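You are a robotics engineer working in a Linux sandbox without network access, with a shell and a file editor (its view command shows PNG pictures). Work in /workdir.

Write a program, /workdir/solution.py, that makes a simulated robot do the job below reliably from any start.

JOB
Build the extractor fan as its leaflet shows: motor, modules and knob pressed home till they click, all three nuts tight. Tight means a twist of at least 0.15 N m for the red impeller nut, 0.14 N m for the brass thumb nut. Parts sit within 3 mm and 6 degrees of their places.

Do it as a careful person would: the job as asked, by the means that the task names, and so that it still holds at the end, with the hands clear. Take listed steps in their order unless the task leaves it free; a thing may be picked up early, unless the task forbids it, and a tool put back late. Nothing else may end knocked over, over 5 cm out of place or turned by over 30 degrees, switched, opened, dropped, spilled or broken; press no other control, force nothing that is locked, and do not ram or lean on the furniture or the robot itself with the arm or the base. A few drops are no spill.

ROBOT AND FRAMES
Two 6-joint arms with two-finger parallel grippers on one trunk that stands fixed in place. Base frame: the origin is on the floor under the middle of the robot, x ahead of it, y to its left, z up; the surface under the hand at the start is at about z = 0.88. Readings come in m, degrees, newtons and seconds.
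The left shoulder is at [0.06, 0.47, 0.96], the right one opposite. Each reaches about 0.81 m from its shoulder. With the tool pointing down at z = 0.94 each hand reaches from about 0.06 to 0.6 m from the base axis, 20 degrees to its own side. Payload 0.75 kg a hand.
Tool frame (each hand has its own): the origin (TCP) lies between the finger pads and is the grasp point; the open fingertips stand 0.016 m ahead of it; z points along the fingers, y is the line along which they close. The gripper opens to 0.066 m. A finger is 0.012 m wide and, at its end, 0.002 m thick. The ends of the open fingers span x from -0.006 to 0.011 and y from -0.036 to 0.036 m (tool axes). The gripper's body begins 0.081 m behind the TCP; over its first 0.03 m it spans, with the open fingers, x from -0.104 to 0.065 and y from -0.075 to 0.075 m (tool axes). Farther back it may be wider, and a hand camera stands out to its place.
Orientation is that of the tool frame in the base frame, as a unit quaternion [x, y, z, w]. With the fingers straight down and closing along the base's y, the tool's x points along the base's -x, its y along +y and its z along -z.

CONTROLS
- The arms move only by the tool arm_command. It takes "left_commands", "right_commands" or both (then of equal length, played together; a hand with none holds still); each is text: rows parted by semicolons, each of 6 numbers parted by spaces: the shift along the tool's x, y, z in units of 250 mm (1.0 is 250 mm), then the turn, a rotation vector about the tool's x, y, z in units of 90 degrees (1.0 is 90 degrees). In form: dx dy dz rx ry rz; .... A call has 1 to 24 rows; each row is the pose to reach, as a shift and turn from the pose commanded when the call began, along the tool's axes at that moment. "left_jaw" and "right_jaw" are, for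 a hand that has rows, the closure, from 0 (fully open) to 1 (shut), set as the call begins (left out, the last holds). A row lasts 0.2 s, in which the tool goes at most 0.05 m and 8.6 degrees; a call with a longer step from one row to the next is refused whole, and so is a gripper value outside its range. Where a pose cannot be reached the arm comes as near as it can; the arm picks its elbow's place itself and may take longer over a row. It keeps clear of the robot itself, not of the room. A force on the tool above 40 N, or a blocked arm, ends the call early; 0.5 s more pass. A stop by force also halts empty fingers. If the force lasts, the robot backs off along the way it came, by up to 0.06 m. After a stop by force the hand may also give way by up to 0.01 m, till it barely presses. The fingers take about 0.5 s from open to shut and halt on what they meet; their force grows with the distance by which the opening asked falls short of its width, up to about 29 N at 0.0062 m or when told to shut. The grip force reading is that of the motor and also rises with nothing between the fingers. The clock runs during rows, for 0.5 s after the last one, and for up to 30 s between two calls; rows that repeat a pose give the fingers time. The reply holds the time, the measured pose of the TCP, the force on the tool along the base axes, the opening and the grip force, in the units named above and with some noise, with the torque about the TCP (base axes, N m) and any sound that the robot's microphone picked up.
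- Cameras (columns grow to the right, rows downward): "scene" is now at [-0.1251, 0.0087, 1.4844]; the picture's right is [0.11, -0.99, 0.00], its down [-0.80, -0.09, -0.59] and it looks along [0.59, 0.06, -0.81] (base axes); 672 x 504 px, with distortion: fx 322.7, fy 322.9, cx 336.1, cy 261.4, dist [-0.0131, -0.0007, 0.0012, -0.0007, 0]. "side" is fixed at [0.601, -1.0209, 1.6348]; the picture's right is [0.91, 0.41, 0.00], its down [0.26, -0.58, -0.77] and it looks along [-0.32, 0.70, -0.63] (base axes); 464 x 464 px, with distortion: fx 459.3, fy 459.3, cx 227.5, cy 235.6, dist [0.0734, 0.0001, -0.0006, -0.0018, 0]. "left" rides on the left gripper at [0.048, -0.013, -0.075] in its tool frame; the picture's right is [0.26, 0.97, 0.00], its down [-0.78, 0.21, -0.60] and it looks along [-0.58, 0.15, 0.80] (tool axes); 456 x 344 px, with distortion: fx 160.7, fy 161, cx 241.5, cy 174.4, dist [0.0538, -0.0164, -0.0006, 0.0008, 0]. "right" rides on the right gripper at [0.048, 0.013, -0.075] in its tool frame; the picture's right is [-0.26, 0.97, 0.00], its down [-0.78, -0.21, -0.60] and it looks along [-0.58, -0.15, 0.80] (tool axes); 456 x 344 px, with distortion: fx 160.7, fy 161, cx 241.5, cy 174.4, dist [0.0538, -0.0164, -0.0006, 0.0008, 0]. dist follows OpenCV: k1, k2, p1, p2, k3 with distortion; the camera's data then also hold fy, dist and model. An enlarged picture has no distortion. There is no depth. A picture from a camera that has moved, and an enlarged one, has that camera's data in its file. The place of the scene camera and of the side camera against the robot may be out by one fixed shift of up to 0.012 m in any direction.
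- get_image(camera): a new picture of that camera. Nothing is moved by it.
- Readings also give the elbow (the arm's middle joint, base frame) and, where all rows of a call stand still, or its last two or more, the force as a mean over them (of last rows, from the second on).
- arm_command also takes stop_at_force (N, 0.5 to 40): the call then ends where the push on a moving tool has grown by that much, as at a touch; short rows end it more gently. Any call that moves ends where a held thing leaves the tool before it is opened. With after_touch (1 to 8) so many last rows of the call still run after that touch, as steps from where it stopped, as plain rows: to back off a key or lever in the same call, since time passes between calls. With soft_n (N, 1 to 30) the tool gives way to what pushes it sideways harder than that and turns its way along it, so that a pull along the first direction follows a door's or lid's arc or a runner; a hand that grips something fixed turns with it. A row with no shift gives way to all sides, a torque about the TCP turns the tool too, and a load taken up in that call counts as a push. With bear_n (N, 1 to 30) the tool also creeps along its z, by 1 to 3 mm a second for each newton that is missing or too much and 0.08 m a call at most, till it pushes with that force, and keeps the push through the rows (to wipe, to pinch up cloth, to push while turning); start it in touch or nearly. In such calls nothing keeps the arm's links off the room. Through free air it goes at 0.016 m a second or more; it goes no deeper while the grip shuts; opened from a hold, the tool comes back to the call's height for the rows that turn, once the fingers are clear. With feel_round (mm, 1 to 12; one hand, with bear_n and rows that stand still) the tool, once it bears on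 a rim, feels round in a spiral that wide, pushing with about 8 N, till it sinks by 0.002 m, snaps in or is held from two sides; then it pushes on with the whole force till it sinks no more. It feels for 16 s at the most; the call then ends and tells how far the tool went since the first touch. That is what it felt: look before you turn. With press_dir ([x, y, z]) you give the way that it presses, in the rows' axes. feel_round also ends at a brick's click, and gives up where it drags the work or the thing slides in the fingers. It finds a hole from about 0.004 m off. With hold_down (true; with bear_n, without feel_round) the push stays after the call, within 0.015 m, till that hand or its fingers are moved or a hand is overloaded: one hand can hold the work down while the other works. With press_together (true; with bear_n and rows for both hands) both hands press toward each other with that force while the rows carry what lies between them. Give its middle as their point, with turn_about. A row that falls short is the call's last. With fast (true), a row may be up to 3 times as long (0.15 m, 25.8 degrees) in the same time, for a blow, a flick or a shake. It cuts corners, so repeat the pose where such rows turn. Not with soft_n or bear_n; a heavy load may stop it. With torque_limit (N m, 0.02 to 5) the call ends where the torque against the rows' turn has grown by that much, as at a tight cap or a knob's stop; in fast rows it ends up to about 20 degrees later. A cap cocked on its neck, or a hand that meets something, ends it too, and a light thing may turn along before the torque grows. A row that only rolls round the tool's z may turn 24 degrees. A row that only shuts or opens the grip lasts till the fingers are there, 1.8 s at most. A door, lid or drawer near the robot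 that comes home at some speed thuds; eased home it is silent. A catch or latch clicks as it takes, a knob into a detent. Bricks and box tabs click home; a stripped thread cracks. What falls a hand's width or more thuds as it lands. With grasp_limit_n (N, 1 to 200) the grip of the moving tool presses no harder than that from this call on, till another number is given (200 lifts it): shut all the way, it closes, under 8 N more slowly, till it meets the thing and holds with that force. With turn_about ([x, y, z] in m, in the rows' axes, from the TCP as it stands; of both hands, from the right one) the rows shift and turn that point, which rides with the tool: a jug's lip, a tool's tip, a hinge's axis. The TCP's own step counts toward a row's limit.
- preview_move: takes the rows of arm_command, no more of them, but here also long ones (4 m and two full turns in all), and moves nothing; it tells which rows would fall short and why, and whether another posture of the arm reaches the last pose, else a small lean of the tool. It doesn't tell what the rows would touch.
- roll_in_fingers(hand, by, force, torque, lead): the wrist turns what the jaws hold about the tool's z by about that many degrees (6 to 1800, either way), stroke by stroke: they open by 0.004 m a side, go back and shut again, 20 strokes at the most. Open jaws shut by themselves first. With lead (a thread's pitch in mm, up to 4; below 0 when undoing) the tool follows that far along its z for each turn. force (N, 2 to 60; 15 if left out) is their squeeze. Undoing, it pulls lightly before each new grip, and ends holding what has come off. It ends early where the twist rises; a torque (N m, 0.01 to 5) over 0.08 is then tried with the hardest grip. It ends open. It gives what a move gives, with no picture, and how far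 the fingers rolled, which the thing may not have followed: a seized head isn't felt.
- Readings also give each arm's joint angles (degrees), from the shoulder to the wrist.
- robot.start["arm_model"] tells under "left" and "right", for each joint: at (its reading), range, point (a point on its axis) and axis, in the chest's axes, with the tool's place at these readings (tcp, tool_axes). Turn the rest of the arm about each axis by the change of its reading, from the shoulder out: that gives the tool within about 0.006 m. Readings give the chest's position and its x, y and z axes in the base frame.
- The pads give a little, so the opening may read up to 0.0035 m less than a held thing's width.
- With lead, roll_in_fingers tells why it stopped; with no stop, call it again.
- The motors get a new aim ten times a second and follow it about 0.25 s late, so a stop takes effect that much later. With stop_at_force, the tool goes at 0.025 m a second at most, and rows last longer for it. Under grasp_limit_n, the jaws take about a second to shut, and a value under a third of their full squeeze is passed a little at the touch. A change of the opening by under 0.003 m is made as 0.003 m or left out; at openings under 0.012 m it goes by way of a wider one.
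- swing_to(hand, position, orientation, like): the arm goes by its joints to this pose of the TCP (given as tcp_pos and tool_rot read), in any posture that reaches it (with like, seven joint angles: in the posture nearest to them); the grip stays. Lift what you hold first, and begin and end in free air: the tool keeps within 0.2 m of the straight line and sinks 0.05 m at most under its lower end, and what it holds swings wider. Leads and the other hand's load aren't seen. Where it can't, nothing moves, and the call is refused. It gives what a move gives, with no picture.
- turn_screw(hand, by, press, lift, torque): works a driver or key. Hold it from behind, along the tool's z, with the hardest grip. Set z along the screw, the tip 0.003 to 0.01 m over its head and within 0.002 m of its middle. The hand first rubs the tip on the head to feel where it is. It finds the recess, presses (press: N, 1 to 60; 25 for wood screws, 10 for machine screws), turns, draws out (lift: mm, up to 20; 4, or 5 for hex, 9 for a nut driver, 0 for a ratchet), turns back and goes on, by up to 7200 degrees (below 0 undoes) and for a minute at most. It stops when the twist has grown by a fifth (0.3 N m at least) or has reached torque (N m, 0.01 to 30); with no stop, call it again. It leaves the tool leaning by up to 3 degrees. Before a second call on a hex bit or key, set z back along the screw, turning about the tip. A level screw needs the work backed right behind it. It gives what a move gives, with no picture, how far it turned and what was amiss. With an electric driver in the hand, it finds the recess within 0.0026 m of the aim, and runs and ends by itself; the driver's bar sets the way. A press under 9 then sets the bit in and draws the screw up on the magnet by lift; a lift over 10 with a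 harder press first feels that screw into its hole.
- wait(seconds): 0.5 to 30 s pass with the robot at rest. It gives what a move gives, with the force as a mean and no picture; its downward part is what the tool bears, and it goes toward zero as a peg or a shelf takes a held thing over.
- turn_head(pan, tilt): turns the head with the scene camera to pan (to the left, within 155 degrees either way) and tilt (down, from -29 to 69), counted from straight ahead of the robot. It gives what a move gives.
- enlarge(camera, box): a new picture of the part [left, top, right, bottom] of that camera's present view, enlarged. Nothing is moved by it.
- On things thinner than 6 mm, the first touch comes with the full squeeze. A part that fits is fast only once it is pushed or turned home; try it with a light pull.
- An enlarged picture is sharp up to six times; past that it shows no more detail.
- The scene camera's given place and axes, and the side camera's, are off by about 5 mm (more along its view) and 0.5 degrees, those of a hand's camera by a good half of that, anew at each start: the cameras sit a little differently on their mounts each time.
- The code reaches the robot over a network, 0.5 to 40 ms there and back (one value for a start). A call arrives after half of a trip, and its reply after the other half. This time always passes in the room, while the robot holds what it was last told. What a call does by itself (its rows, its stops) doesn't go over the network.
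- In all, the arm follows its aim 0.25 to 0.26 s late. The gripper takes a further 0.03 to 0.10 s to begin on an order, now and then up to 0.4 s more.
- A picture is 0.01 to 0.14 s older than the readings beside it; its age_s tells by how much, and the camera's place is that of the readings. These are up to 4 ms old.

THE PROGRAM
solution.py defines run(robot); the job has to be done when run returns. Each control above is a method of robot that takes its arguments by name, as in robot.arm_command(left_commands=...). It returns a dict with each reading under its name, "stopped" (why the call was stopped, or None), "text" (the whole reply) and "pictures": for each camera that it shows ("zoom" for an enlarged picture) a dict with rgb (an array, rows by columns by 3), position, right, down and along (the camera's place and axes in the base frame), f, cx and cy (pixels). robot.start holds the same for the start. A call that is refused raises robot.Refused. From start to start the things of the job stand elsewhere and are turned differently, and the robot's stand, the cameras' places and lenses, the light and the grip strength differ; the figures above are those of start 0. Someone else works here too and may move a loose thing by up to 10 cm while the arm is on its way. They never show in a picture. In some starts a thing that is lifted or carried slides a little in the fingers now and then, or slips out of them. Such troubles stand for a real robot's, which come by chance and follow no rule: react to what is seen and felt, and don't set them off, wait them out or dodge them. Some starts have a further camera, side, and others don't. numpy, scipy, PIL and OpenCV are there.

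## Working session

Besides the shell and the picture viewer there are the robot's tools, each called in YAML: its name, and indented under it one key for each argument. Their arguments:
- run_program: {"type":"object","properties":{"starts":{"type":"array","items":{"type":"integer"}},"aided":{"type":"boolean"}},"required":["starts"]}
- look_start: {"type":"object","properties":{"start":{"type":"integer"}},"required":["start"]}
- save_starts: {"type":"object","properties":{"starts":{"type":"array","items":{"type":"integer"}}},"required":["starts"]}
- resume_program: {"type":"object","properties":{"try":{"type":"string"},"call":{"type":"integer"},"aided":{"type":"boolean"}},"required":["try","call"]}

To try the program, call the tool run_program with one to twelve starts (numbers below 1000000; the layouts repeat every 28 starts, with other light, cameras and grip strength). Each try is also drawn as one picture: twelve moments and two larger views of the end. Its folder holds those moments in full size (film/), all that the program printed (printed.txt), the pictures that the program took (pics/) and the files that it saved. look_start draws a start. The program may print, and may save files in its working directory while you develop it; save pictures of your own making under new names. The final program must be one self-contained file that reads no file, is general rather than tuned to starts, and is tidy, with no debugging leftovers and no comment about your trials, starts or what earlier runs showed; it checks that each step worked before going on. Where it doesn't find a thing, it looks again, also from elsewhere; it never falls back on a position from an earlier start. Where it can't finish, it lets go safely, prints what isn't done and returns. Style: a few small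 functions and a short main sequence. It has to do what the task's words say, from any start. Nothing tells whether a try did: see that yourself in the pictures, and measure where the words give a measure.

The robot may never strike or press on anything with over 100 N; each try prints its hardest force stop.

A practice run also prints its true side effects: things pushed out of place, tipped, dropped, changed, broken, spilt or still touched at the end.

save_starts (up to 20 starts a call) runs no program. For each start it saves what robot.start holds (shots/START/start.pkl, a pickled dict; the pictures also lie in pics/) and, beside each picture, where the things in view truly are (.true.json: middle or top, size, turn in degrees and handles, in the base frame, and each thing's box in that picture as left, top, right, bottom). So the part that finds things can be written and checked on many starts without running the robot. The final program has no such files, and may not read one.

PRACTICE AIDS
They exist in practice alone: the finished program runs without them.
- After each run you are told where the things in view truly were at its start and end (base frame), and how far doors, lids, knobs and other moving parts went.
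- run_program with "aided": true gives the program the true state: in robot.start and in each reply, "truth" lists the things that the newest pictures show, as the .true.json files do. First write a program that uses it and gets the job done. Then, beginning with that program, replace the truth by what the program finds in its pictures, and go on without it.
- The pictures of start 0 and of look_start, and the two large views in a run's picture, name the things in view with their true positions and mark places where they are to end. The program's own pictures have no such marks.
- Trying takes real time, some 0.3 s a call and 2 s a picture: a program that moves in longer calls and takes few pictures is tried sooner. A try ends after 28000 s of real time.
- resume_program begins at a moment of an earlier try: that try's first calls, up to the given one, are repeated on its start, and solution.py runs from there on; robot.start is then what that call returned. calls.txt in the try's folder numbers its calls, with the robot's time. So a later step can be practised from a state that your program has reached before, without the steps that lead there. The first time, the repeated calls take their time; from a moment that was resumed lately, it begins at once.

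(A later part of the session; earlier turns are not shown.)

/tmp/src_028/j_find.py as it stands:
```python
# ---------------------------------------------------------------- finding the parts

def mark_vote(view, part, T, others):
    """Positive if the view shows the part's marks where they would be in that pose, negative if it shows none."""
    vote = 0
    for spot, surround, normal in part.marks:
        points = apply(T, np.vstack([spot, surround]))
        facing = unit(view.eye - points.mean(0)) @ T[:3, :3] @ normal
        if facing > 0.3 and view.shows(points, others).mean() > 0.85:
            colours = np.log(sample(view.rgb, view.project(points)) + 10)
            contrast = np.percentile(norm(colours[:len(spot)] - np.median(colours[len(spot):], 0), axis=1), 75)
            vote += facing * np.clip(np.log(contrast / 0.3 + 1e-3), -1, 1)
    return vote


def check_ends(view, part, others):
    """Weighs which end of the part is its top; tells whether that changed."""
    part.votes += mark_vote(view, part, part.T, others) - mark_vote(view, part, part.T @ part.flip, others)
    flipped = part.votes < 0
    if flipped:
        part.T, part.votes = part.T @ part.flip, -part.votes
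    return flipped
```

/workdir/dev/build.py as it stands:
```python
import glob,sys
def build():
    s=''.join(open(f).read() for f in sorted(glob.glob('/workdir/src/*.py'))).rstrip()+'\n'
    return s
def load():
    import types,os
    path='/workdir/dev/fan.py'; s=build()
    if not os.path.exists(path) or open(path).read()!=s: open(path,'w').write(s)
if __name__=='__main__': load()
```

```bash
cd /workdir && cat src/h_room.py src/i_plan.py
```

```text
# ---------------------------------------------------------------- free space

COUNTER, BOARD = 0.880, 0.889
BOARD_SHAPE = Shape(6).box(110, 380, -9, 0)
# What stands round the board: x from, x to, y from, y to (from the board's middle) and height.
TOPS = ((-0.14, 0.6, -0.9, 0.385, COUNTER), (-0.11, 0.11, -0.38, 0.38, BOARD))
FLAT_CLUTTER = ((0.130, 0.182, -0.140, 0.060, 0.897), (0.130, 0.188, -0.234, -0.186, 0.892),
                (0.122, 0.175, -0.425, -0.286, 0.922))
TALL_CLUTTER = ((0.131, 0.193, 0.143, 0.167, 0.976), (0.139, 0.185, 0.132, 0.178, 0.976),
                (0.150, 0.174, 0.124, 0.186, 0.976), (0.197, 0.6, -0.19, 0.066, 0.95), (0.18, 0.6, -0.46, -0.255, 0.95),
                (0.215, 0.6, -0.46, -0.255, 1.01), (0.235, 0.6, 0.13, 0.40, 1.11), (0.34, 0.6, -0.9, 0.9, 1.40),
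                (-0.1, 0.2, -0.9, -0.405, 0.90), (-0.1, -0.05, -0.9, -0.405, 1.0), (-0.05, 0.06, -0.9, -0.405, 1.15),
                (0.06, 0.6, -0.9, -0.48, 1.15))
TIGHT, CLOSE, ROOMY, WIDE, HIGH = range(5)


class Terrain:
    """The height of everything on the counter but for some parts, with several margins."""

    CELL = 2 * MM
    CORNER, SIZE = np.array([-0.1, -0.9]), np.array([500, 900])
    MARGINS = ((-1, 0), (1, 1), (3, 2.5), (6, 10), (10, 22))  # cells sideways, millimetres upward

    def __init__(self, rig, *left_out):
        heights = self.with_boxes(np.full(self.SIZE, COUNTER - 0.02, np.float32), rig, *TOPS, *TALL_CLUTTER)
        for part in (rig.housing, *rig.parts):
            if part.T is not None and part not in (*left_out, *(arm.held for arm in rig.arms)):
                points = apply(part.T, part.skin)
                np.maximum.at(heights, tuple(self.cells(points).T), points[:, 2].astype(np.float32))
        self.maps = [np.maximum(cv2.erode(heights, np.ones((3, 3))), heights - 6 * MM)]
        heights = self.with_boxes(heights, rig, *FLAT_CLUTTER)
        for n, up in self.MARGINS[1:]:
            self.maps.append(cv2.dilate(heights, cv2.getStructuringElement(cv2.MORPH_ELLIPSE, (2 * n + 1,) * 2)) + up * MM)

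    def with_boxes(self, heights, rig, *boxes):
        for x0, x1, y0, y1, top in boxes:
            outline = self.cells(apply(rig.board, np.array([[x0, y0, 0], [x1, y0, 0], [x1, y1, 0], [x0, y1, 0]])))
            heights = np.maximum(heights, cv2.fillConvexPoly(np.zeros_like(heights), outline[:, ::-1].copy(), top))
        return heights

    def cells(self, points):
        return np.clip(np.rint((points[..., :2] - self.CORNER) / self.CELL), 0, self.SIZE - 1).astype(np.int32)

    def lack(self, poses, points, margin):
        """For each pose, how much higher it would have to be to keep the points clear."""
        lacks = []
        for chunk in np.array_split(poses.astype(np.float32), len(poses) // 500 + 1):
            placed = points.astype(np.float32) @ chunk[:, :3, :3].transpose(0, 2, 1) + chunk[:, None, :3, 3]
            cells = self.cells(placed)
            lacks.append((self.maps[margin][cells[..., 0], cells[..., 1]] - placed[..., 2]).max(1, initial=-1))
        return np.concatenate(lacks)

    def in_sight(self, points, eyes):
        """For each eye, which of the points nothing hides from it."""
        ways, clear = unit(eyes[:, None] - points), True
        for distance in np.arange(0.004, 0.15, 0.004):
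            cells = self.cells(points + distance * ways)
            clear &= self.maps[CLOSE][cells[..., 0], cells[..., 1]] < points[:, 2] + distance * ways[..., 2]
        return clear

    def admits(self, poses, gap, margin):
        """Which poses of the tool are free; the hand's body gets a wider margin than the fingers."""
        tips, body = gripper_points(round(gap, 3))
        free = np.ones(len(poses), bool)
        wider = margin + (margin != TIGHT)
        for points, level in ((body[::23], wider), (tips[::11], margin), (body, wider), (tips, margin)):
            if free.any():
                free[free] = self.lack(poses[free], points, level) < 0
        return free


def travel(arm, goal, **options):
    """Goes to a pose, high enough to pass over what lies between."""
    chain, start, end = arm.chain, arm.q, arm.chain.joints(goal)
    poses = np.array([chain.tool(q) for q in np.linspace(start, end, int(abs(end - start).max() / 2.5) + 3)])
    poses[:, :3, 3] = np.linspace(poses[0, :3, 3], goal[:3, 3], len(poses))
    points = np.vstack(gripper_points(round(max(arm.gap, options.get("gap", 0)), 2)))
    if arm.held:
        points = np.vstack([points, apply(arm.load, arm.held.coarse)])
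    lack = Terrain(arm.rig).lack(poses, points, HIGH)
    height = max((poses[:, 2, 3] + lack)[lack > 0], default=0)

    def raised(T, share=1.0):
        return chain.joints(chain.reaching(shift(Z * max(height - T[2, 3], 0) * share) @ T))

    shares = np.linspace(0, 1, 5)
    path = [raised(poses[0], s) for s in shares] + [raised(T) for T in poses] + [raised(goal, s) for s in shares[::-1]]
    arm.trim = arm.trim / 2
    if not arm.follow(path, learn=0.3, **options):
        raise Trouble(f"the {arm.side} arm was stopped on its way")


def folded(arm):
    return np.array([-40 if arm.side == "left" else 40, -42, 103, 0, 112, 0])


def park(rig, but=None):
    """Folds the arms back, out of each other's way and out of the head's view."""
    for arm in rig.arms:
        if arm is not but and abs(arm.q - folded(arm)).max() > 8:
            travel(arm, arm.chain.tool(folded(arm)))


def tool_turn(yaw, lean=0, towards=0):
    """The fingers point down, turned by yaw, and then lean out in the direction towards."""
    return rot(-lean * toward(towards + 90)) @ rot(Z * yaw) @ DOWN


def vantages(arm, target, distances):
    """Poses from which the hand's camera sees a point, just ahead of the fingers."""
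    out = heading(target - arm.chain.shoulder)
    turns = [tool_turn(out + yaw, lean, out + aside) for yaw in range(-150, 151, 30)
             for lean, aside in ((0, 0), (15, 0), (20, -60), (20, 60), (30, 0), (35, -30), (35, 30), (45, 0), (15, 180))]
    poses = np.array([pose(turn, target - turn[:, 2] * d) for turn in turns for d in distances])
    return poses[arm.chain.margin(poses) > 4]


def calibrate(arm):
    """Learns the camera's place from the fingers, and the joints' offsets from a few views of the housing."""
    rig, sightings = arm.rig, 0
    poses = vantages(arm, apply(rig.housing.T, 0.02 * Z), (0.12, 0.16, 0.2))
    poses = poses[poses[:, 2, 3] > BOARD + 0.125]
    park(rig, arm)
    for k in range(4):
        joints = arm.chain.joints(poses)
        spreads = [rig.effects(T[:3, 3], arm, q) @ rig.doubt / np.repeat([[0.15], [0.6 * MM]], 3, 0) for T, q in zip(poses, joints)]
        worth = [np.linalg.slogdet(s @ s.T + np.eye(6))[1] for s in spreads] - abs(joints - arm.q).max(1) / 80
        travel(arm, poses[np.argmax(worth)], gap=WIDEST)
        if k == 0:
            find_mount(arm)
            take_tint(rig, arm.blank(), arm.view())
        sightings += rig.sight_housing([arm.view(rig.housing.corners)], arm) is not None
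    if sightings < 3:
        raise Trouble(f"the {arm.side} camera does not show the housing")
    arm.calibrated = True


def find_mount(arm):
    fingers = finger_shape(arm.gap)
    view = arm.view(apply(arm.T, fingers.edges[fingers.edges[:, 2] > -0.025, :3]))
    view.screens = []
    fit = register([view], fingers, view.tool, leeway(0.3, 2.5), view.eye, keep=5)
    if fit.score < 0.35:
        raise Trouble(f"the {arm.side} camera does not show the fingers")
    arm.mount = inv(fit.T) @ view.camera
    arm.fit = fit


# ---------------------------------------------------------------- choosing grips, stopovers and the housing's place

STANDOFF = 0.035
BACK = shift(-STANDOFF * Z)


def posture_costs(arm, tools, rise=0.015):
    """What speaks against these poses of the tool, as far as the arm goes."""
    cost = np.full(tools.shape[:-2], np.inf)
    level = (tools[..., 2, 2] < -0.5) & (abs(tools[..., 2, 1]) < 0.45)
    level &= norm(tools[..., :3, 3] - arm.chain.shoulder, axis=-1) < 0.76
    tools = tools[level]
    q = arm.chain.joints(tools)
    margin = np.minimum(q - Chain.LOW, Chain.HIGH - q).min(1)
    for T in (shift(rise * Z) @ tools, tools @ BACK):
        margin[margin > 0] = np.minimum(margin[margin > 0], arm.chain.margin(T[margin > 0]))
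    cost[level] = (np.where(margin > 0, 1 + 3 * np.exp(-abs(margin) / 8), np.inf) + 3 * (1 + tools[:, 2, 2])
                   + 8 * tools[:, 2, 1] ** 2 + 0.2 * (q[:, 5] / 180) ** 2 + (np.maximum(62 - q[:, 2], 0) / 12) ** 2)
    return cost


def room_costs(terrain, tools, grip):
    """What speaks against these poses of the tool, as far as the things round it go."""
    cost = np.full(len(tools), np.inf)
    k = np.flatnonzero(terrain.admits(tools, grip.ajar, TIGHT))
    k = k[terrain.admits(tools[k] @ BACK, grip.ajar, TIGHT)]
    cost[k] = 5
    for gap, margin, price in ((grip.ajar, CLOSE, 1.7), (grip.opening, CLOSE, 1), (grip.opening, ROOMY, 0)):
        k = k[terrain.admits(tools[k], gap, margin)]
        cost[k] = price
    return cost


def grip_costs(arm, part, grip, placements, terrain, rise=0.015):
    """For each placement of the part, what speaks against the best pose of the tool with this grip, and that pose."""
    tools = placements[:, None] @ part.spins @ grip.T
    cost = posture_costs(arm, tools, rise) + (grip.lean / 90) ** 2
    if len(placements) > 1:
        cost[cost.argsort(1).argsort(1) >= 3] = np.inf
    reached = np.isfinite(cost)
    if reached.any():
        cost[reached] += room_costs(terrain, tools[reached], grip)
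    best = cost.argmin(1)
    return cost[range(len(best)), best], tools[range(len(best)), best]


def home_costs(rig, part, holds, housings):
    """For each hold and each pose of the housing, what speaks against putting the part home."""
    terrain = Terrain(rig, part)
    costs = np.full((len(holds), len(housings)), np.inf)
    for k, (arm, grip) in enumerate(holds):
        if abs(grip.lean) <= (0 if part.fixing == "thread" else 34):
            tools = part.home @ part.spins @ grip.T
            foot_hidden = grip.lean > 12 and grip.point[2] > 20 * MM and part.fixing == "click"
            room = room_costs(terrain, rig.housing.T @ tools, grip) + (grip.lean / 20) ** 2 + 8 * foot_hidden
            tools, room = tools[np.isfinite(room)], room[np.isfinite(room)]
            posture = posture_costs(arm, housings[:, None] @ tools, part.depth + 8 * MM)
            costs[k] = (1 + (4 if part.fixing == "thread" else 2) * (posture - 1) + room).min(1, initial=np.inf)
    return costs


def stopovers(rig, part, terrain):
    """Free places on the board, with the part upright or on its side."""
    headings = range(0, 360, 30)
    turns = [rot(Z * a) for a in headings[:1 if part.round else None]]
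    if part.T[2, 2] < 0.5:
        side = toward(90 * round(heading(part.unspun(part.T)[2]) / 90))
        turns += [rot(Z * a) @ rot(swing(side, Z)) for a in headings]
    spots = apply(rig.board, np.array([[x, y, 0] for x in np.arange(-4, 5) * 0.021 for y in np.arange(-17, 18) * 0.021]))
    places = np.array([shift(spot) @ T for T in (part.resting(turn, 0 * Z) for turn in turns) for spot in spots])
    places = places[terrain.lack(places, part.coarse, WIDE) < (Terrain.MARGINS[WIDE][1] + 1) * MM]
    upright = places[:, 2, 2] > 0.5
    random = np.random.default_rng(0)
    return np.vstack([random.permutation(places[upright])[:300], random.permutation(places[~upright])[:60]])


def holds_now(rig, part, terrain):
    """Each arm with each grip, what speaks against taking the part so, and the pose of the tool."""
    holds = [(arm, grip) for arm in rig.arms for grip in part.grips]
    here = [grip_costs(arm, part, grip, part.unspun(part.T)[None], terrain) for arm, grip in holds]
    return holds, np.array([cost[0] for cost, _ in here]), [tools[0] for _, tools in here]


def plan(rig, part):
    """The first move of the cheapest way to bring a part home: arm, grip, the tool's pose, and a stopover or None."""
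    terrain = Terrain(rig, part)
    holds, first, tools = holds_now(rig, part, terrain)
    last = home_costs(rig, part, holds, rig.housing.T[None])[:, 0]
    if not np.isfinite(first.min() + last.min()):
        raise Trouble(f"the {part.name} or its place is out of reach")
    onward = last
    if (first + last).min() > first.min() + last.min() + 4:
        places = stopovers(rig, part, terrain)
        table = np.full((len(holds), len(places)), np.inf)
        for k, (arm, grip) in enumerate(holds):
            if first[k] < first.min() + 2.5 or last[k] < last.min() + 3 or 30 < abs(grip.lean) < (60 if part.T[2, 2] < 0.5 else 36):
                table[k] = grip_costs(arm, part, grip, places, terrain)[0]
        for _ in range(3):
            via = table + (table + onward[:, None]).min(0) + 2 * norm(places[:, :2, 3] - part.T[:2, 3], axis=1) + 2
            onward = np.minimum(last, via.min(1, initial=np.inf))
    k = (first + onward).argmin()
    if not np.isfinite(first[k] + onward[k]):
        raise Trouble(f"there is no way to bring the {part.name} home")
    return *holds[k], tools[k], places[via[k].argmin()] if onward[k] < last[k] else None


def plan_aside(rig, part):
    """A move that takes away the loose neighbour which keeps the fingers from a part, or None."""
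    def best_grip(*left_out):
        return holds_now(rig, part, Terrain(rig, part, *left_out))[1].min()

    now = best_grip()
    for other in rig.parts:
        if now < 7 or other is part or other.mounted or other.T is None:
            continue
        if norm(other.centre - part.centre) < other.radius + 0.12 and best_grip(other) < now - 4:
            terrain = Terrain(rig, other)
            holds, first, tools = holds_now(rig, other, terrain)
            places = stopovers(rig, other, terrain)
            apart = norm(places[:, :2, 3] - part.centre[:2], axis=1)
            cheap = np.argsort(first)[:30]
            total = np.array([first[k] + grip_costs(holds[k][0], other, holds[k][1], places, terrain)[0] for k in cheap])
            total += np.where(apart > other.radius + 0.08, 5 * apart, np.inf)
            if np.isfinite(total.min(initial=np.inf)):
                k, place = np.unravel_index(total.argmin(), total.shape)
                return other, *holds[cheap[k]], tools[cheap[k]], places[place]
    return None


def slide_goals(rig):
    """Poses on the board to which the housing could slide, and what speaks against each."""
    steps = np.array([(x * 0.015, y * 0.02, a) for x in range(-5, 4) for y in range(-9, 10) for a in range(-60, 61, 20)])

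    def after(steps):
        turns = Rotation.from_rotvec(np.outer(steps[:, 2], Z), degrees=True).as_matrix()
        poses = np.tile(rig.housing.T, (len(steps), 1, 1))
        poses[:, :3, :3] = turns @ poses[:, :3, :3]
        poses[:, :2, 3] += steps[:, :2]
        return poses

    corners = np.array([[x, y, 0, 1] for x in (-0.08, 0.08) for y in (-0.055, 0.055)])
    corners = corners @ (inv(rig.board) @ after(steps)).transpose(0, 2, 1)
    steps = steps[(abs(corners[..., :2]) < [0.11, 0.29]).all((1, 2))]
    cost = 2.5 + 10 * norm(steps[:, :2], axis=1) + abs(steps[:, 2]) / 40
    ways = [inv(after(steps * share)).astype(np.float32) for share in np.linspace(0, 1, 7)]
    for part in rig.parts:
        if part.T is not None and not part.mounted:
            points = np.unique(np.round(apply(part.T, part.coarse)[:, :2] / 0.006), axis=0).astype(np.float32) * 0.006
            room = np.array([(abs(points @ B[:, :2, :2].transpose(0, 2, 1) + B[:, None, :2, 3]) - [0.09, 0.065]).max(2).min(1)
                             for B in ways])
            cost += 12 * (room.min(0) < np.minimum(room[0] - MM, 0.005)) / (0.1 if part.radius > 0.035 else 1)
            cost += 60 * np.maximum(np.minimum(room[0], 0.045) - room[-1].clip(min=0), 0)
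    return after(steps), cost


def taking_costs(rig, part, *left_out):
    """Roughly, what speaks against getting a part into each hold, if need be by way of a stopover."""
    holds, first, _ = holds_now(rig, part, Terrain(rig, part, *left_out))
    if part.mounted:
        return holds, np.zeros((len(holds), 1))
    for arm in rig.arms:
        own = np.array([hold[0] is arm for hold in holds])
        first[own] = np.minimum(first[own], first[own].min() + 4)
    return holds, np.minimum(first, first.min() + 7)[:, None]


def plan_slide(rig, part):
    """Arm, grip and goal for sliding the housing, if that makes the part or its place easier to reach."""
    holds, first = taking_costs(rig, part)
    staying = (first + home_costs(rig, part, holds, rig.housing.T[None])).min()
    if staying < 9:
        return None
    goals, cost = slide_goals(rig)
    apart = norm(goals[:, :2, 3] - part.centre[:2], axis=1) - norm(rig.housing.T[:2, 3] - part.centre[:2])
    first = np.where(apart > 0.05, taking_costs(rig, part, rig.housing, *rig.mounted)[1], first)
    cost += (first + home_costs(rig, part, holds, goals)).min(0)
    goals, cost = goals[cost < staying - 1], cost[cost < staying - 1]
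    grips = np.array([grip.T for grip in rig.housing.grips])
    room = room_costs(Terrain(rig), rig.housing.T @ grips, rig.housing.grips[0])
    total = np.array([cost[:, None] + room + (posture_costs(arm, rig.housing.T @ grips)
                                              + posture_costs(arm, goals[:, None] @ grips)) / 2 for arm in rig.arms])
    if not total.min(initial=np.inf) < staying:
        return None
    side, goal, grip = np.unravel_index(total.argmin(), total.shape)
    return rig.arms[side], rig.housing.grips[grip], goals[goal]
```

```bash
cd /workdir && cat src/j_find.py; cat dev/env.py
```

```text
# ---------------------------------------------------------------- finding the parts

def grid(xs, ys, z=0):
    return np.stack(np.broadcast_arrays(xs[:, None], ys, z), -1)


FOUND, SURE = 0.35, 0.41
STEP = 3 * MM
SOCKETS = Shape().box(17.5, 12.5, FLOOR, 11, GREEN_SOCKET, wall=3).box(17.5, 12.5, FLOOR, 11, BLUE_SOCKET, wall=3)
SPOTS = grid(np.arange(-0.15, 0.21, STEP), np.arange(-0.44, 0.5, STEP))


def wooden(view, points, share):
    """Which points show the board, given that it is the warmest thing among them and takes up at least that share."""
    warmth = view.tones(points) @ [1, -1, 0]
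    return abs(warmth - np.quantile(warmth, 1 - share / 2)) < 0.1


def take_tint(rig, lens, view):
    """Notes the board's colour as a camera shows it."""
    points = apply(rig.board, grid(np.linspace(-0.1, 0.1, 30), np.linspace(-0.36, 0.36, 90), MM).reshape(-1, 3))
    points = points[view.shows(points, rig.others())]
    lens.tint = np.median(view.tones(points[wooden(view, points, 0.4)]), 0)


def find_board(rig):
    """Finds the board as a warm-coloured oblong, and then by its edges."""
    view, cell, guesses = rig.view(), 5 * MM, []
    for yaw in range(-12, 13, 3):
        points = grid(np.arange(0.1, 0.72, cell), np.arange(-0.75, 0.65, cell), BOARD) @ rot(Z * yaw).T
        wood = wooden(view, points, 0.1).astype(float)
        contrast = ndimage.uniform_filter(wood, (45, 152)) - ndimage.uniform_filter(wood, (57, 168))
        k = np.unravel_index(contrast.argmax(), contrast.shape)
        guesses.append((contrast[k], pose(rot(Z * yaw), points[k])))
    contrast, T = max(guesses, key=lambda guess: guess[0])
    fit = register([view], BOARD_SHAPE, T, leeway(1.5 * Z, np.array([5, 10, 0])), keep=4)
    if contrast < 0.07 or fit.score < 0.3:
        rig.call("turn_head", pan=0, tilt=48)
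        rig.lenses["scene"] = View(rig.picture("scene", None))
        raise Trouble("the board is not to be seen")
    rig.board = fit.T
    take_tint(rig, rig.lenses["scene"], view)


def coloured(rig, view, part, points):
    """From 0 to 1, how well each point shows the part's colour, unless a known thing of that colour accounts for it."""
    like = view.likeness(points, part.colour)
    if part.name == "brass nut":
        like = np.maximum(like, 0.6 * (view.tones(points)[..., 2] > np.log(250)))
    alike = [(other.shape, other.T) for other in (rig.housing, *rig.parts)
             if other is not part and other.T is not None and norm(np.subtract(other.colour[0], part.colour[0])[:2]) < 0.2]
    if part is not rig.housing and not rig.cover.mounted:
        alike.append((SOCKETS, rig.housing.T))
    likely = like > 0.1
    if likely.any() and part is not rig.housing:
        like[likely] *= view.shows(view.ground(view.project(points[likely]), COUNTER), alike, 1.5 * MM)
    return like


def patches(rig, views, part):
    """Points where the views show a patch of the part's colour and size, the best ones first."""
    points = apply(rig.board, SPOTS + min(part.skin[:, 2].mean(), 0.03) * Z)
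    share = np.max([coloured(rig, view, part, points) for view in views], 0)
    share *= np.where((abs(SPOTS[..., :2]) < [0.115, 0.385]).all(2), 1, 0.5)
    width = part.skin.std(0).mean() * 0.85 / STEP
    patch = ndimage.gaussian_filter(share, width, mode="nearest") - ndimage.gaussian_filter(share, 2 * width, mode="nearest")
    peaks = (patch == ndimage.maximum_filter(patch, int(5 * width))) & (patch > 0.015)
    return points[peaks][np.argsort(-patch[peaks])]


def hiding(rig, part, T):
    """What may hide a part at T. The housing takes along what is mounted on it."""
    riding = rig.mounted if part is rig.housing else []
    return rig.others(part, *riding) + [(each.shape, T @ each.home) for each in riding]


def surroundings(part, centre, room):
    return centre + (part.radius + room) * np.vstack([np.eye(3), -np.eye(3)])


def colour_match(rig, view, part, T, others):
    """How much of the part's surface in that pose shows its colour."""
    points = apply(T, part.skin[::len(part.skin) // 400 + 1])
    points = points[view.shows(points + unit(view.eye - points) * 1.5 * MM, [(part.shape, T)])]
    seen = view.shows(points, others)
    if not seen.any():
        return 0
    at_home = part is not rig.housing and part.sits_in(rig.housing, T)
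    like = view.likeness(points, part.colour) if at_home else coloured(rig, view, part, points)
    return like[seen].sum() / ((seen.sum() + len(seen)) / 2)


def edge_match(view, part, T, others):
    """How well the picture's edges follow the part's outline, in all of its directions."""
    points, along = view.outline(part.shape, T)
    clear = view.shows(apply(T, points), others, MM)
    if clear.sum() < 10:
        return 0
    uv, normals = view.trace(points[clear], along[clear], T)
    gap, weight = view.nearest_edges(uv, normals, 2)
    cell = 1.5 * MM * view.scale(T[:3, 3])
    _, which, crowd = np.unique(np.round(uv / cell), axis=0, return_inverse=True, return_counts=True)
    ways = np.array([toward(a)[:2] for a in range(0, 180, 30)])
    shares = (normals @ ways.T) ** 8 / crowd[which.ravel(), None]
    hits = (weight * np.exp(-(gap / 1.6) ** 2)) @ shares / (shares.sum(0) + 0.02 * shares.sum())
    return np.exp(np.log(hits + 0.01).mean())


def merit(rig, view, part, T):
    """How well the view bears out that the part is at T."""
    others = hiding(rig, part, T)
    return edge_match(view, part, T, others) * colour_match(rig, view, part, T, others) ** 0.2


def grounded(terrain, view, part, T):
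    """The pose, moved along the camera's line of sight till it rests on what is there."""
    ray = apply(T, part.middle) - view.eye
    poses = np.tile(T, (125, 1, 1))
    poses[:, :3, 3] += np.outer(np.arange(95, -30, -1) * MM + BOARD - apply(T, part.shape.corners)[:, 2].min(), ray / ray[2])
    lack = terrain.lack(poses, part.coarse, TIGHT)
    return poses[max(np.flatnonzero((lack < 0.5 * MM) & (np.maximum.accumulate(lack) < part.radius)), default=95)]


def recognise(rig, view, part, point):
    """The pose near a point that explains the view best, however the part stands or lies, after its merit."""
    terrain, guesses = Terrain(rig, part, *(each for each in rig.parts if part is rig.housing or not each.mounted)), []
    wide = leeway(0, np.array([1, 1, 0]) * min(0.3 * part.radius / MM, 25))
    for turn in part.stances():
        T = grounded(terrain, view, part, pose(turn, point - turn @ part.skin.mean(0)))
        search = Search(view, part.shape, T, wide, point, hiding(rig, part, T))
        if len(search.uv) > 10:
            z, step = search.shifts(1)
            T = nudged(T, point, wide @ (z[0] @ search.basis))
            guesses.append((search.scores(z, 0.6 * step + 0.4)[0] + coloured(rig, view, part, apply(T, part.coarse)).mean(), T))
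    tilt = 0 if part is rig.housing else 8 if part.radius < 0.05 else 3
    spread = leeway(np.array([tilt, tilt, 6]), np.array([2, 2, 0]) + 0.04 * part.radius / MM)
    found = [(0, None)]
    for _, T in sorted(guesses, key=lambda guess: -guess[0])[:8]:
        for share in (1, 0.4):
            T = grounded(terrain, view, part, T)
            T = register([view], part.shape, T, spread * share, others=hiding(rig, part, T), keep=1).T
        found.append((merit(rig, view, part, T), T))
    return max(found, key=lambda each: each[0])


def mark_vote(view, part, T, others):
    """Positive if the view shows the part's marks where they would be in that pose, negative if it shows none."""
    vote = 0
    for spot, surround, normal in part.marks:
        points = apply(T, np.vstack([spot, surround]))
        facing = unit(view.eye - points.mean(0)) @ T[:3, :3] @ normal
        if facing > 0.3 and view.shows(points, others).mean() > 0.85:
            colours = np.log(sample(view.rgb, view.project(points)) + 10)
            lighter = colours[:len(spot)] - np.median(colours[len(spot):], 0)
            contrast = np.percentile(norm(np.minimum(lighter, 0) if normal[2] < 0 else lighter, axis=1), 75)
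            vote += facing * np.clip(np.log(contrast / 0.3 + 1e-3), -1, 1)
    return vote


def check_ends(view, part, others):
    """Weighs which end of the part is its top; tells whether that changed."""
    part.votes += mark_vote(view, part, part.T, others) - mark_vote(view, part, part.T @ part.flip, others)
    flipped = part.votes < 0
    if flipped:
        part.T, part.votes = part.T @ part.flip, -part.votes
    return flipped


def locate(rig, look, views, part):
    """Looks closer at the likeliest patches in some views till one is the part. Tells whether one was."""
    best = (0, None, None)
    for point in patches(rig, views, part)[:6]:
        if best[0] < SURE:
            view = look(surroundings(part, point, 12 * MM))
            best = max(best, (*recognise(rig, view, part, point), view), key=lambda each: each[0])
    if best[0] > FOUND and part is rig.housing:
        rig.move_housing(pose(rot(Z * heading(best[1][:3, 0])), best[2].ground(best[2].project(best[1][:3, 3]), BOARD)[0]))
    elif best[0] > FOUND:
        part.T, part.votes = best[1], 0
        check_ends(best[2], part, rig.others(part))
    return best[0] > FOUND


def overview(rig):
    """Enlarged views of the head's camera that cover the board and what is round it."""
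    return [rig.view(apply(rig.board, strip.reshape(-1, 3))) for strip in np.array_split(SPOTS[::17], 3, axis=1)]


def find_housing(rig):
    if rig.housing.T is not None:
        rig.doubt_housing(2, 3)
        if rig.sight_housing([rig.view(rig.housing.corners)]) is not None:
            return
    if locate(rig, rig.view, overview(rig), rig.housing):
        rig.doubt_housing(2, 20)
        if rig.sight_housing([rig.view(rig.housing.corners)]) is not None:
            return
    raise Trouble("the housing is not to be seen")


def has_moved(rig, part):
    """Whether the head's camera shows that a part is no longer where it was."""
    others = rig.others(part)
    if rig.lenses["scene"].shows(apply(part.T, part.coarse), others).mean() < 0.6:
        return False
    view = rig.view(surroundings(part, part.centre, 12 * MM))
    return merit(rig, view, part, register([view], part.shape, part.T, leeway(2, 2), others=others).T) < FOUND - 0.03


def survey(rig):
    """Checks with the head's camera where the housing and the loose parts are."""
    park(rig)
    find_housing(rig)
    lost = [part for part in rig.parts if not part.mounted and (part.T is None or has_moved(rig, part))]
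    for part in lost:
        part.T = None
    views = overview(rig) if lost else []
    for part in sorted(lost, key=lambda part: -part.radius):
        locate(rig, rig.view, views, part)


def look_from_above(rig, terrain, points, distances, facing=0 * Z):
    """Takes a hand to where its camera sees most of some points, if it can from along that axis. Gives its arm."""
    best, target = (-np.inf, None, None), points.mean(0)
    for arm in rig.arms:
        poses = vantages(arm, target, distances)
        poses = poses[Terrain(rig).admits(shift(-0.02 * Z) @ poses, WIDEST, WIDE)]
        eyes = (poses @ arm.mount)[:, :3, 3]
        worth = (terrain.in_sight(points, eyes).mean(1) + np.minimum(abs(unit(eyes - target) @ facing), 0.55)
                 - norm(eyes - target, axis=1) - abs(arm.chain.joints(poses) - arm.q).max(1) / 400
                 - norm(target - arm.chain.shoulder))
        if worth.max(initial=-np.inf) > best[0]:
            best = worth.max(), arm, poses[worth.argmax()]
    if best[1] is None:
        raise Trouble("no hand can look there")
    park(rig, best[1])
    travel(*best[1:], gap=WIDEST)
    return best[1]


def seek(rig, parts):
    """Looks for parts with the hands' cameras, first where the head's camera can't see."""
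    terrain = Terrain(rig)
    points = apply(rig.board, SPOTS[7:-8:6, 10:-30:6] + 12 * MM * Z).reshape(-1, 3)
    points = points[terrain.in_sight(points, 9 * Z[None])[0]]
    doubt = np.where(terrain.in_sight(points, rig.lenses["scene"].eye[None])[0], 0.15, 1)
    near = norm(points[:, None] - points, axis=2) < 0.07
    for _ in range(8):
        if all(part.T is not None for part in parts):
            return
        chosen = near[(near @ doubt).argmax()]
        with suppress(Trouble):
            arm = look_from_above(rig, terrain, points[chosen & (doubt > 0.9 * doubt[chosen].mean())], (0.13, 0.18))
            view = arm.view()
            for part in parts:
                if part.T is None:
                    locate(rig, arm.view, [view], part)
            doubt[terrain.in_sight(points, view.eye[None])[0] & view.shows(points) & (norm(points - view.eye, axis=1) < 0.3)] *= 0.1
        doubt[chosen] *= 0.3


def inspect(rig, part):
    """Makes sure from above how a part lies, and whether it sits in its place."""
    distances = np.array([0.07, 0.1, 0.14]) + part.radius
    facing = part.T[:3, :3] @ part.marks[0][2] if part.marks else 0 * Z
    points = apply(part.T, part.coarse[::len(part.coarse) // 60 + 1])
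    arm = look_from_above(rig, Terrain(rig, part), points, distances, facing)
    view = arm.view(surroundings(part, part.centre, 15 * MM))
    T = register([view], part.shape, part.T, leeway(4, np.array([3, 3, 0.7])), others=rig.others(part)).T
    worth = merit(rig, view, part, T)
    afresh = recognise(rig, view, part, points.mean(0))
    arm.merits = worth, afresh[0]
    if afresh[0] > worth + 0.02:
        (worth, T), part.votes = afresh, 0
    if worth < FOUND - 0.03:
        part.T, part.mounted = None, False
        raise Trouble(f"the {part.name} is not where it seemed to be")
    part.T = T
    check_ends(view, part, rig.others(part))
    part.mounted = part.fixing != "click" and part.sits_in(rig.housing, T)


import sys; sys.path.insert(0,'/workdir/dev')
import build; build.load()
from fan import *
import fan
from rec import *; from vis import *
import time
np.set_printoptions(suppress=True,precision=2,linewidth=160)
```

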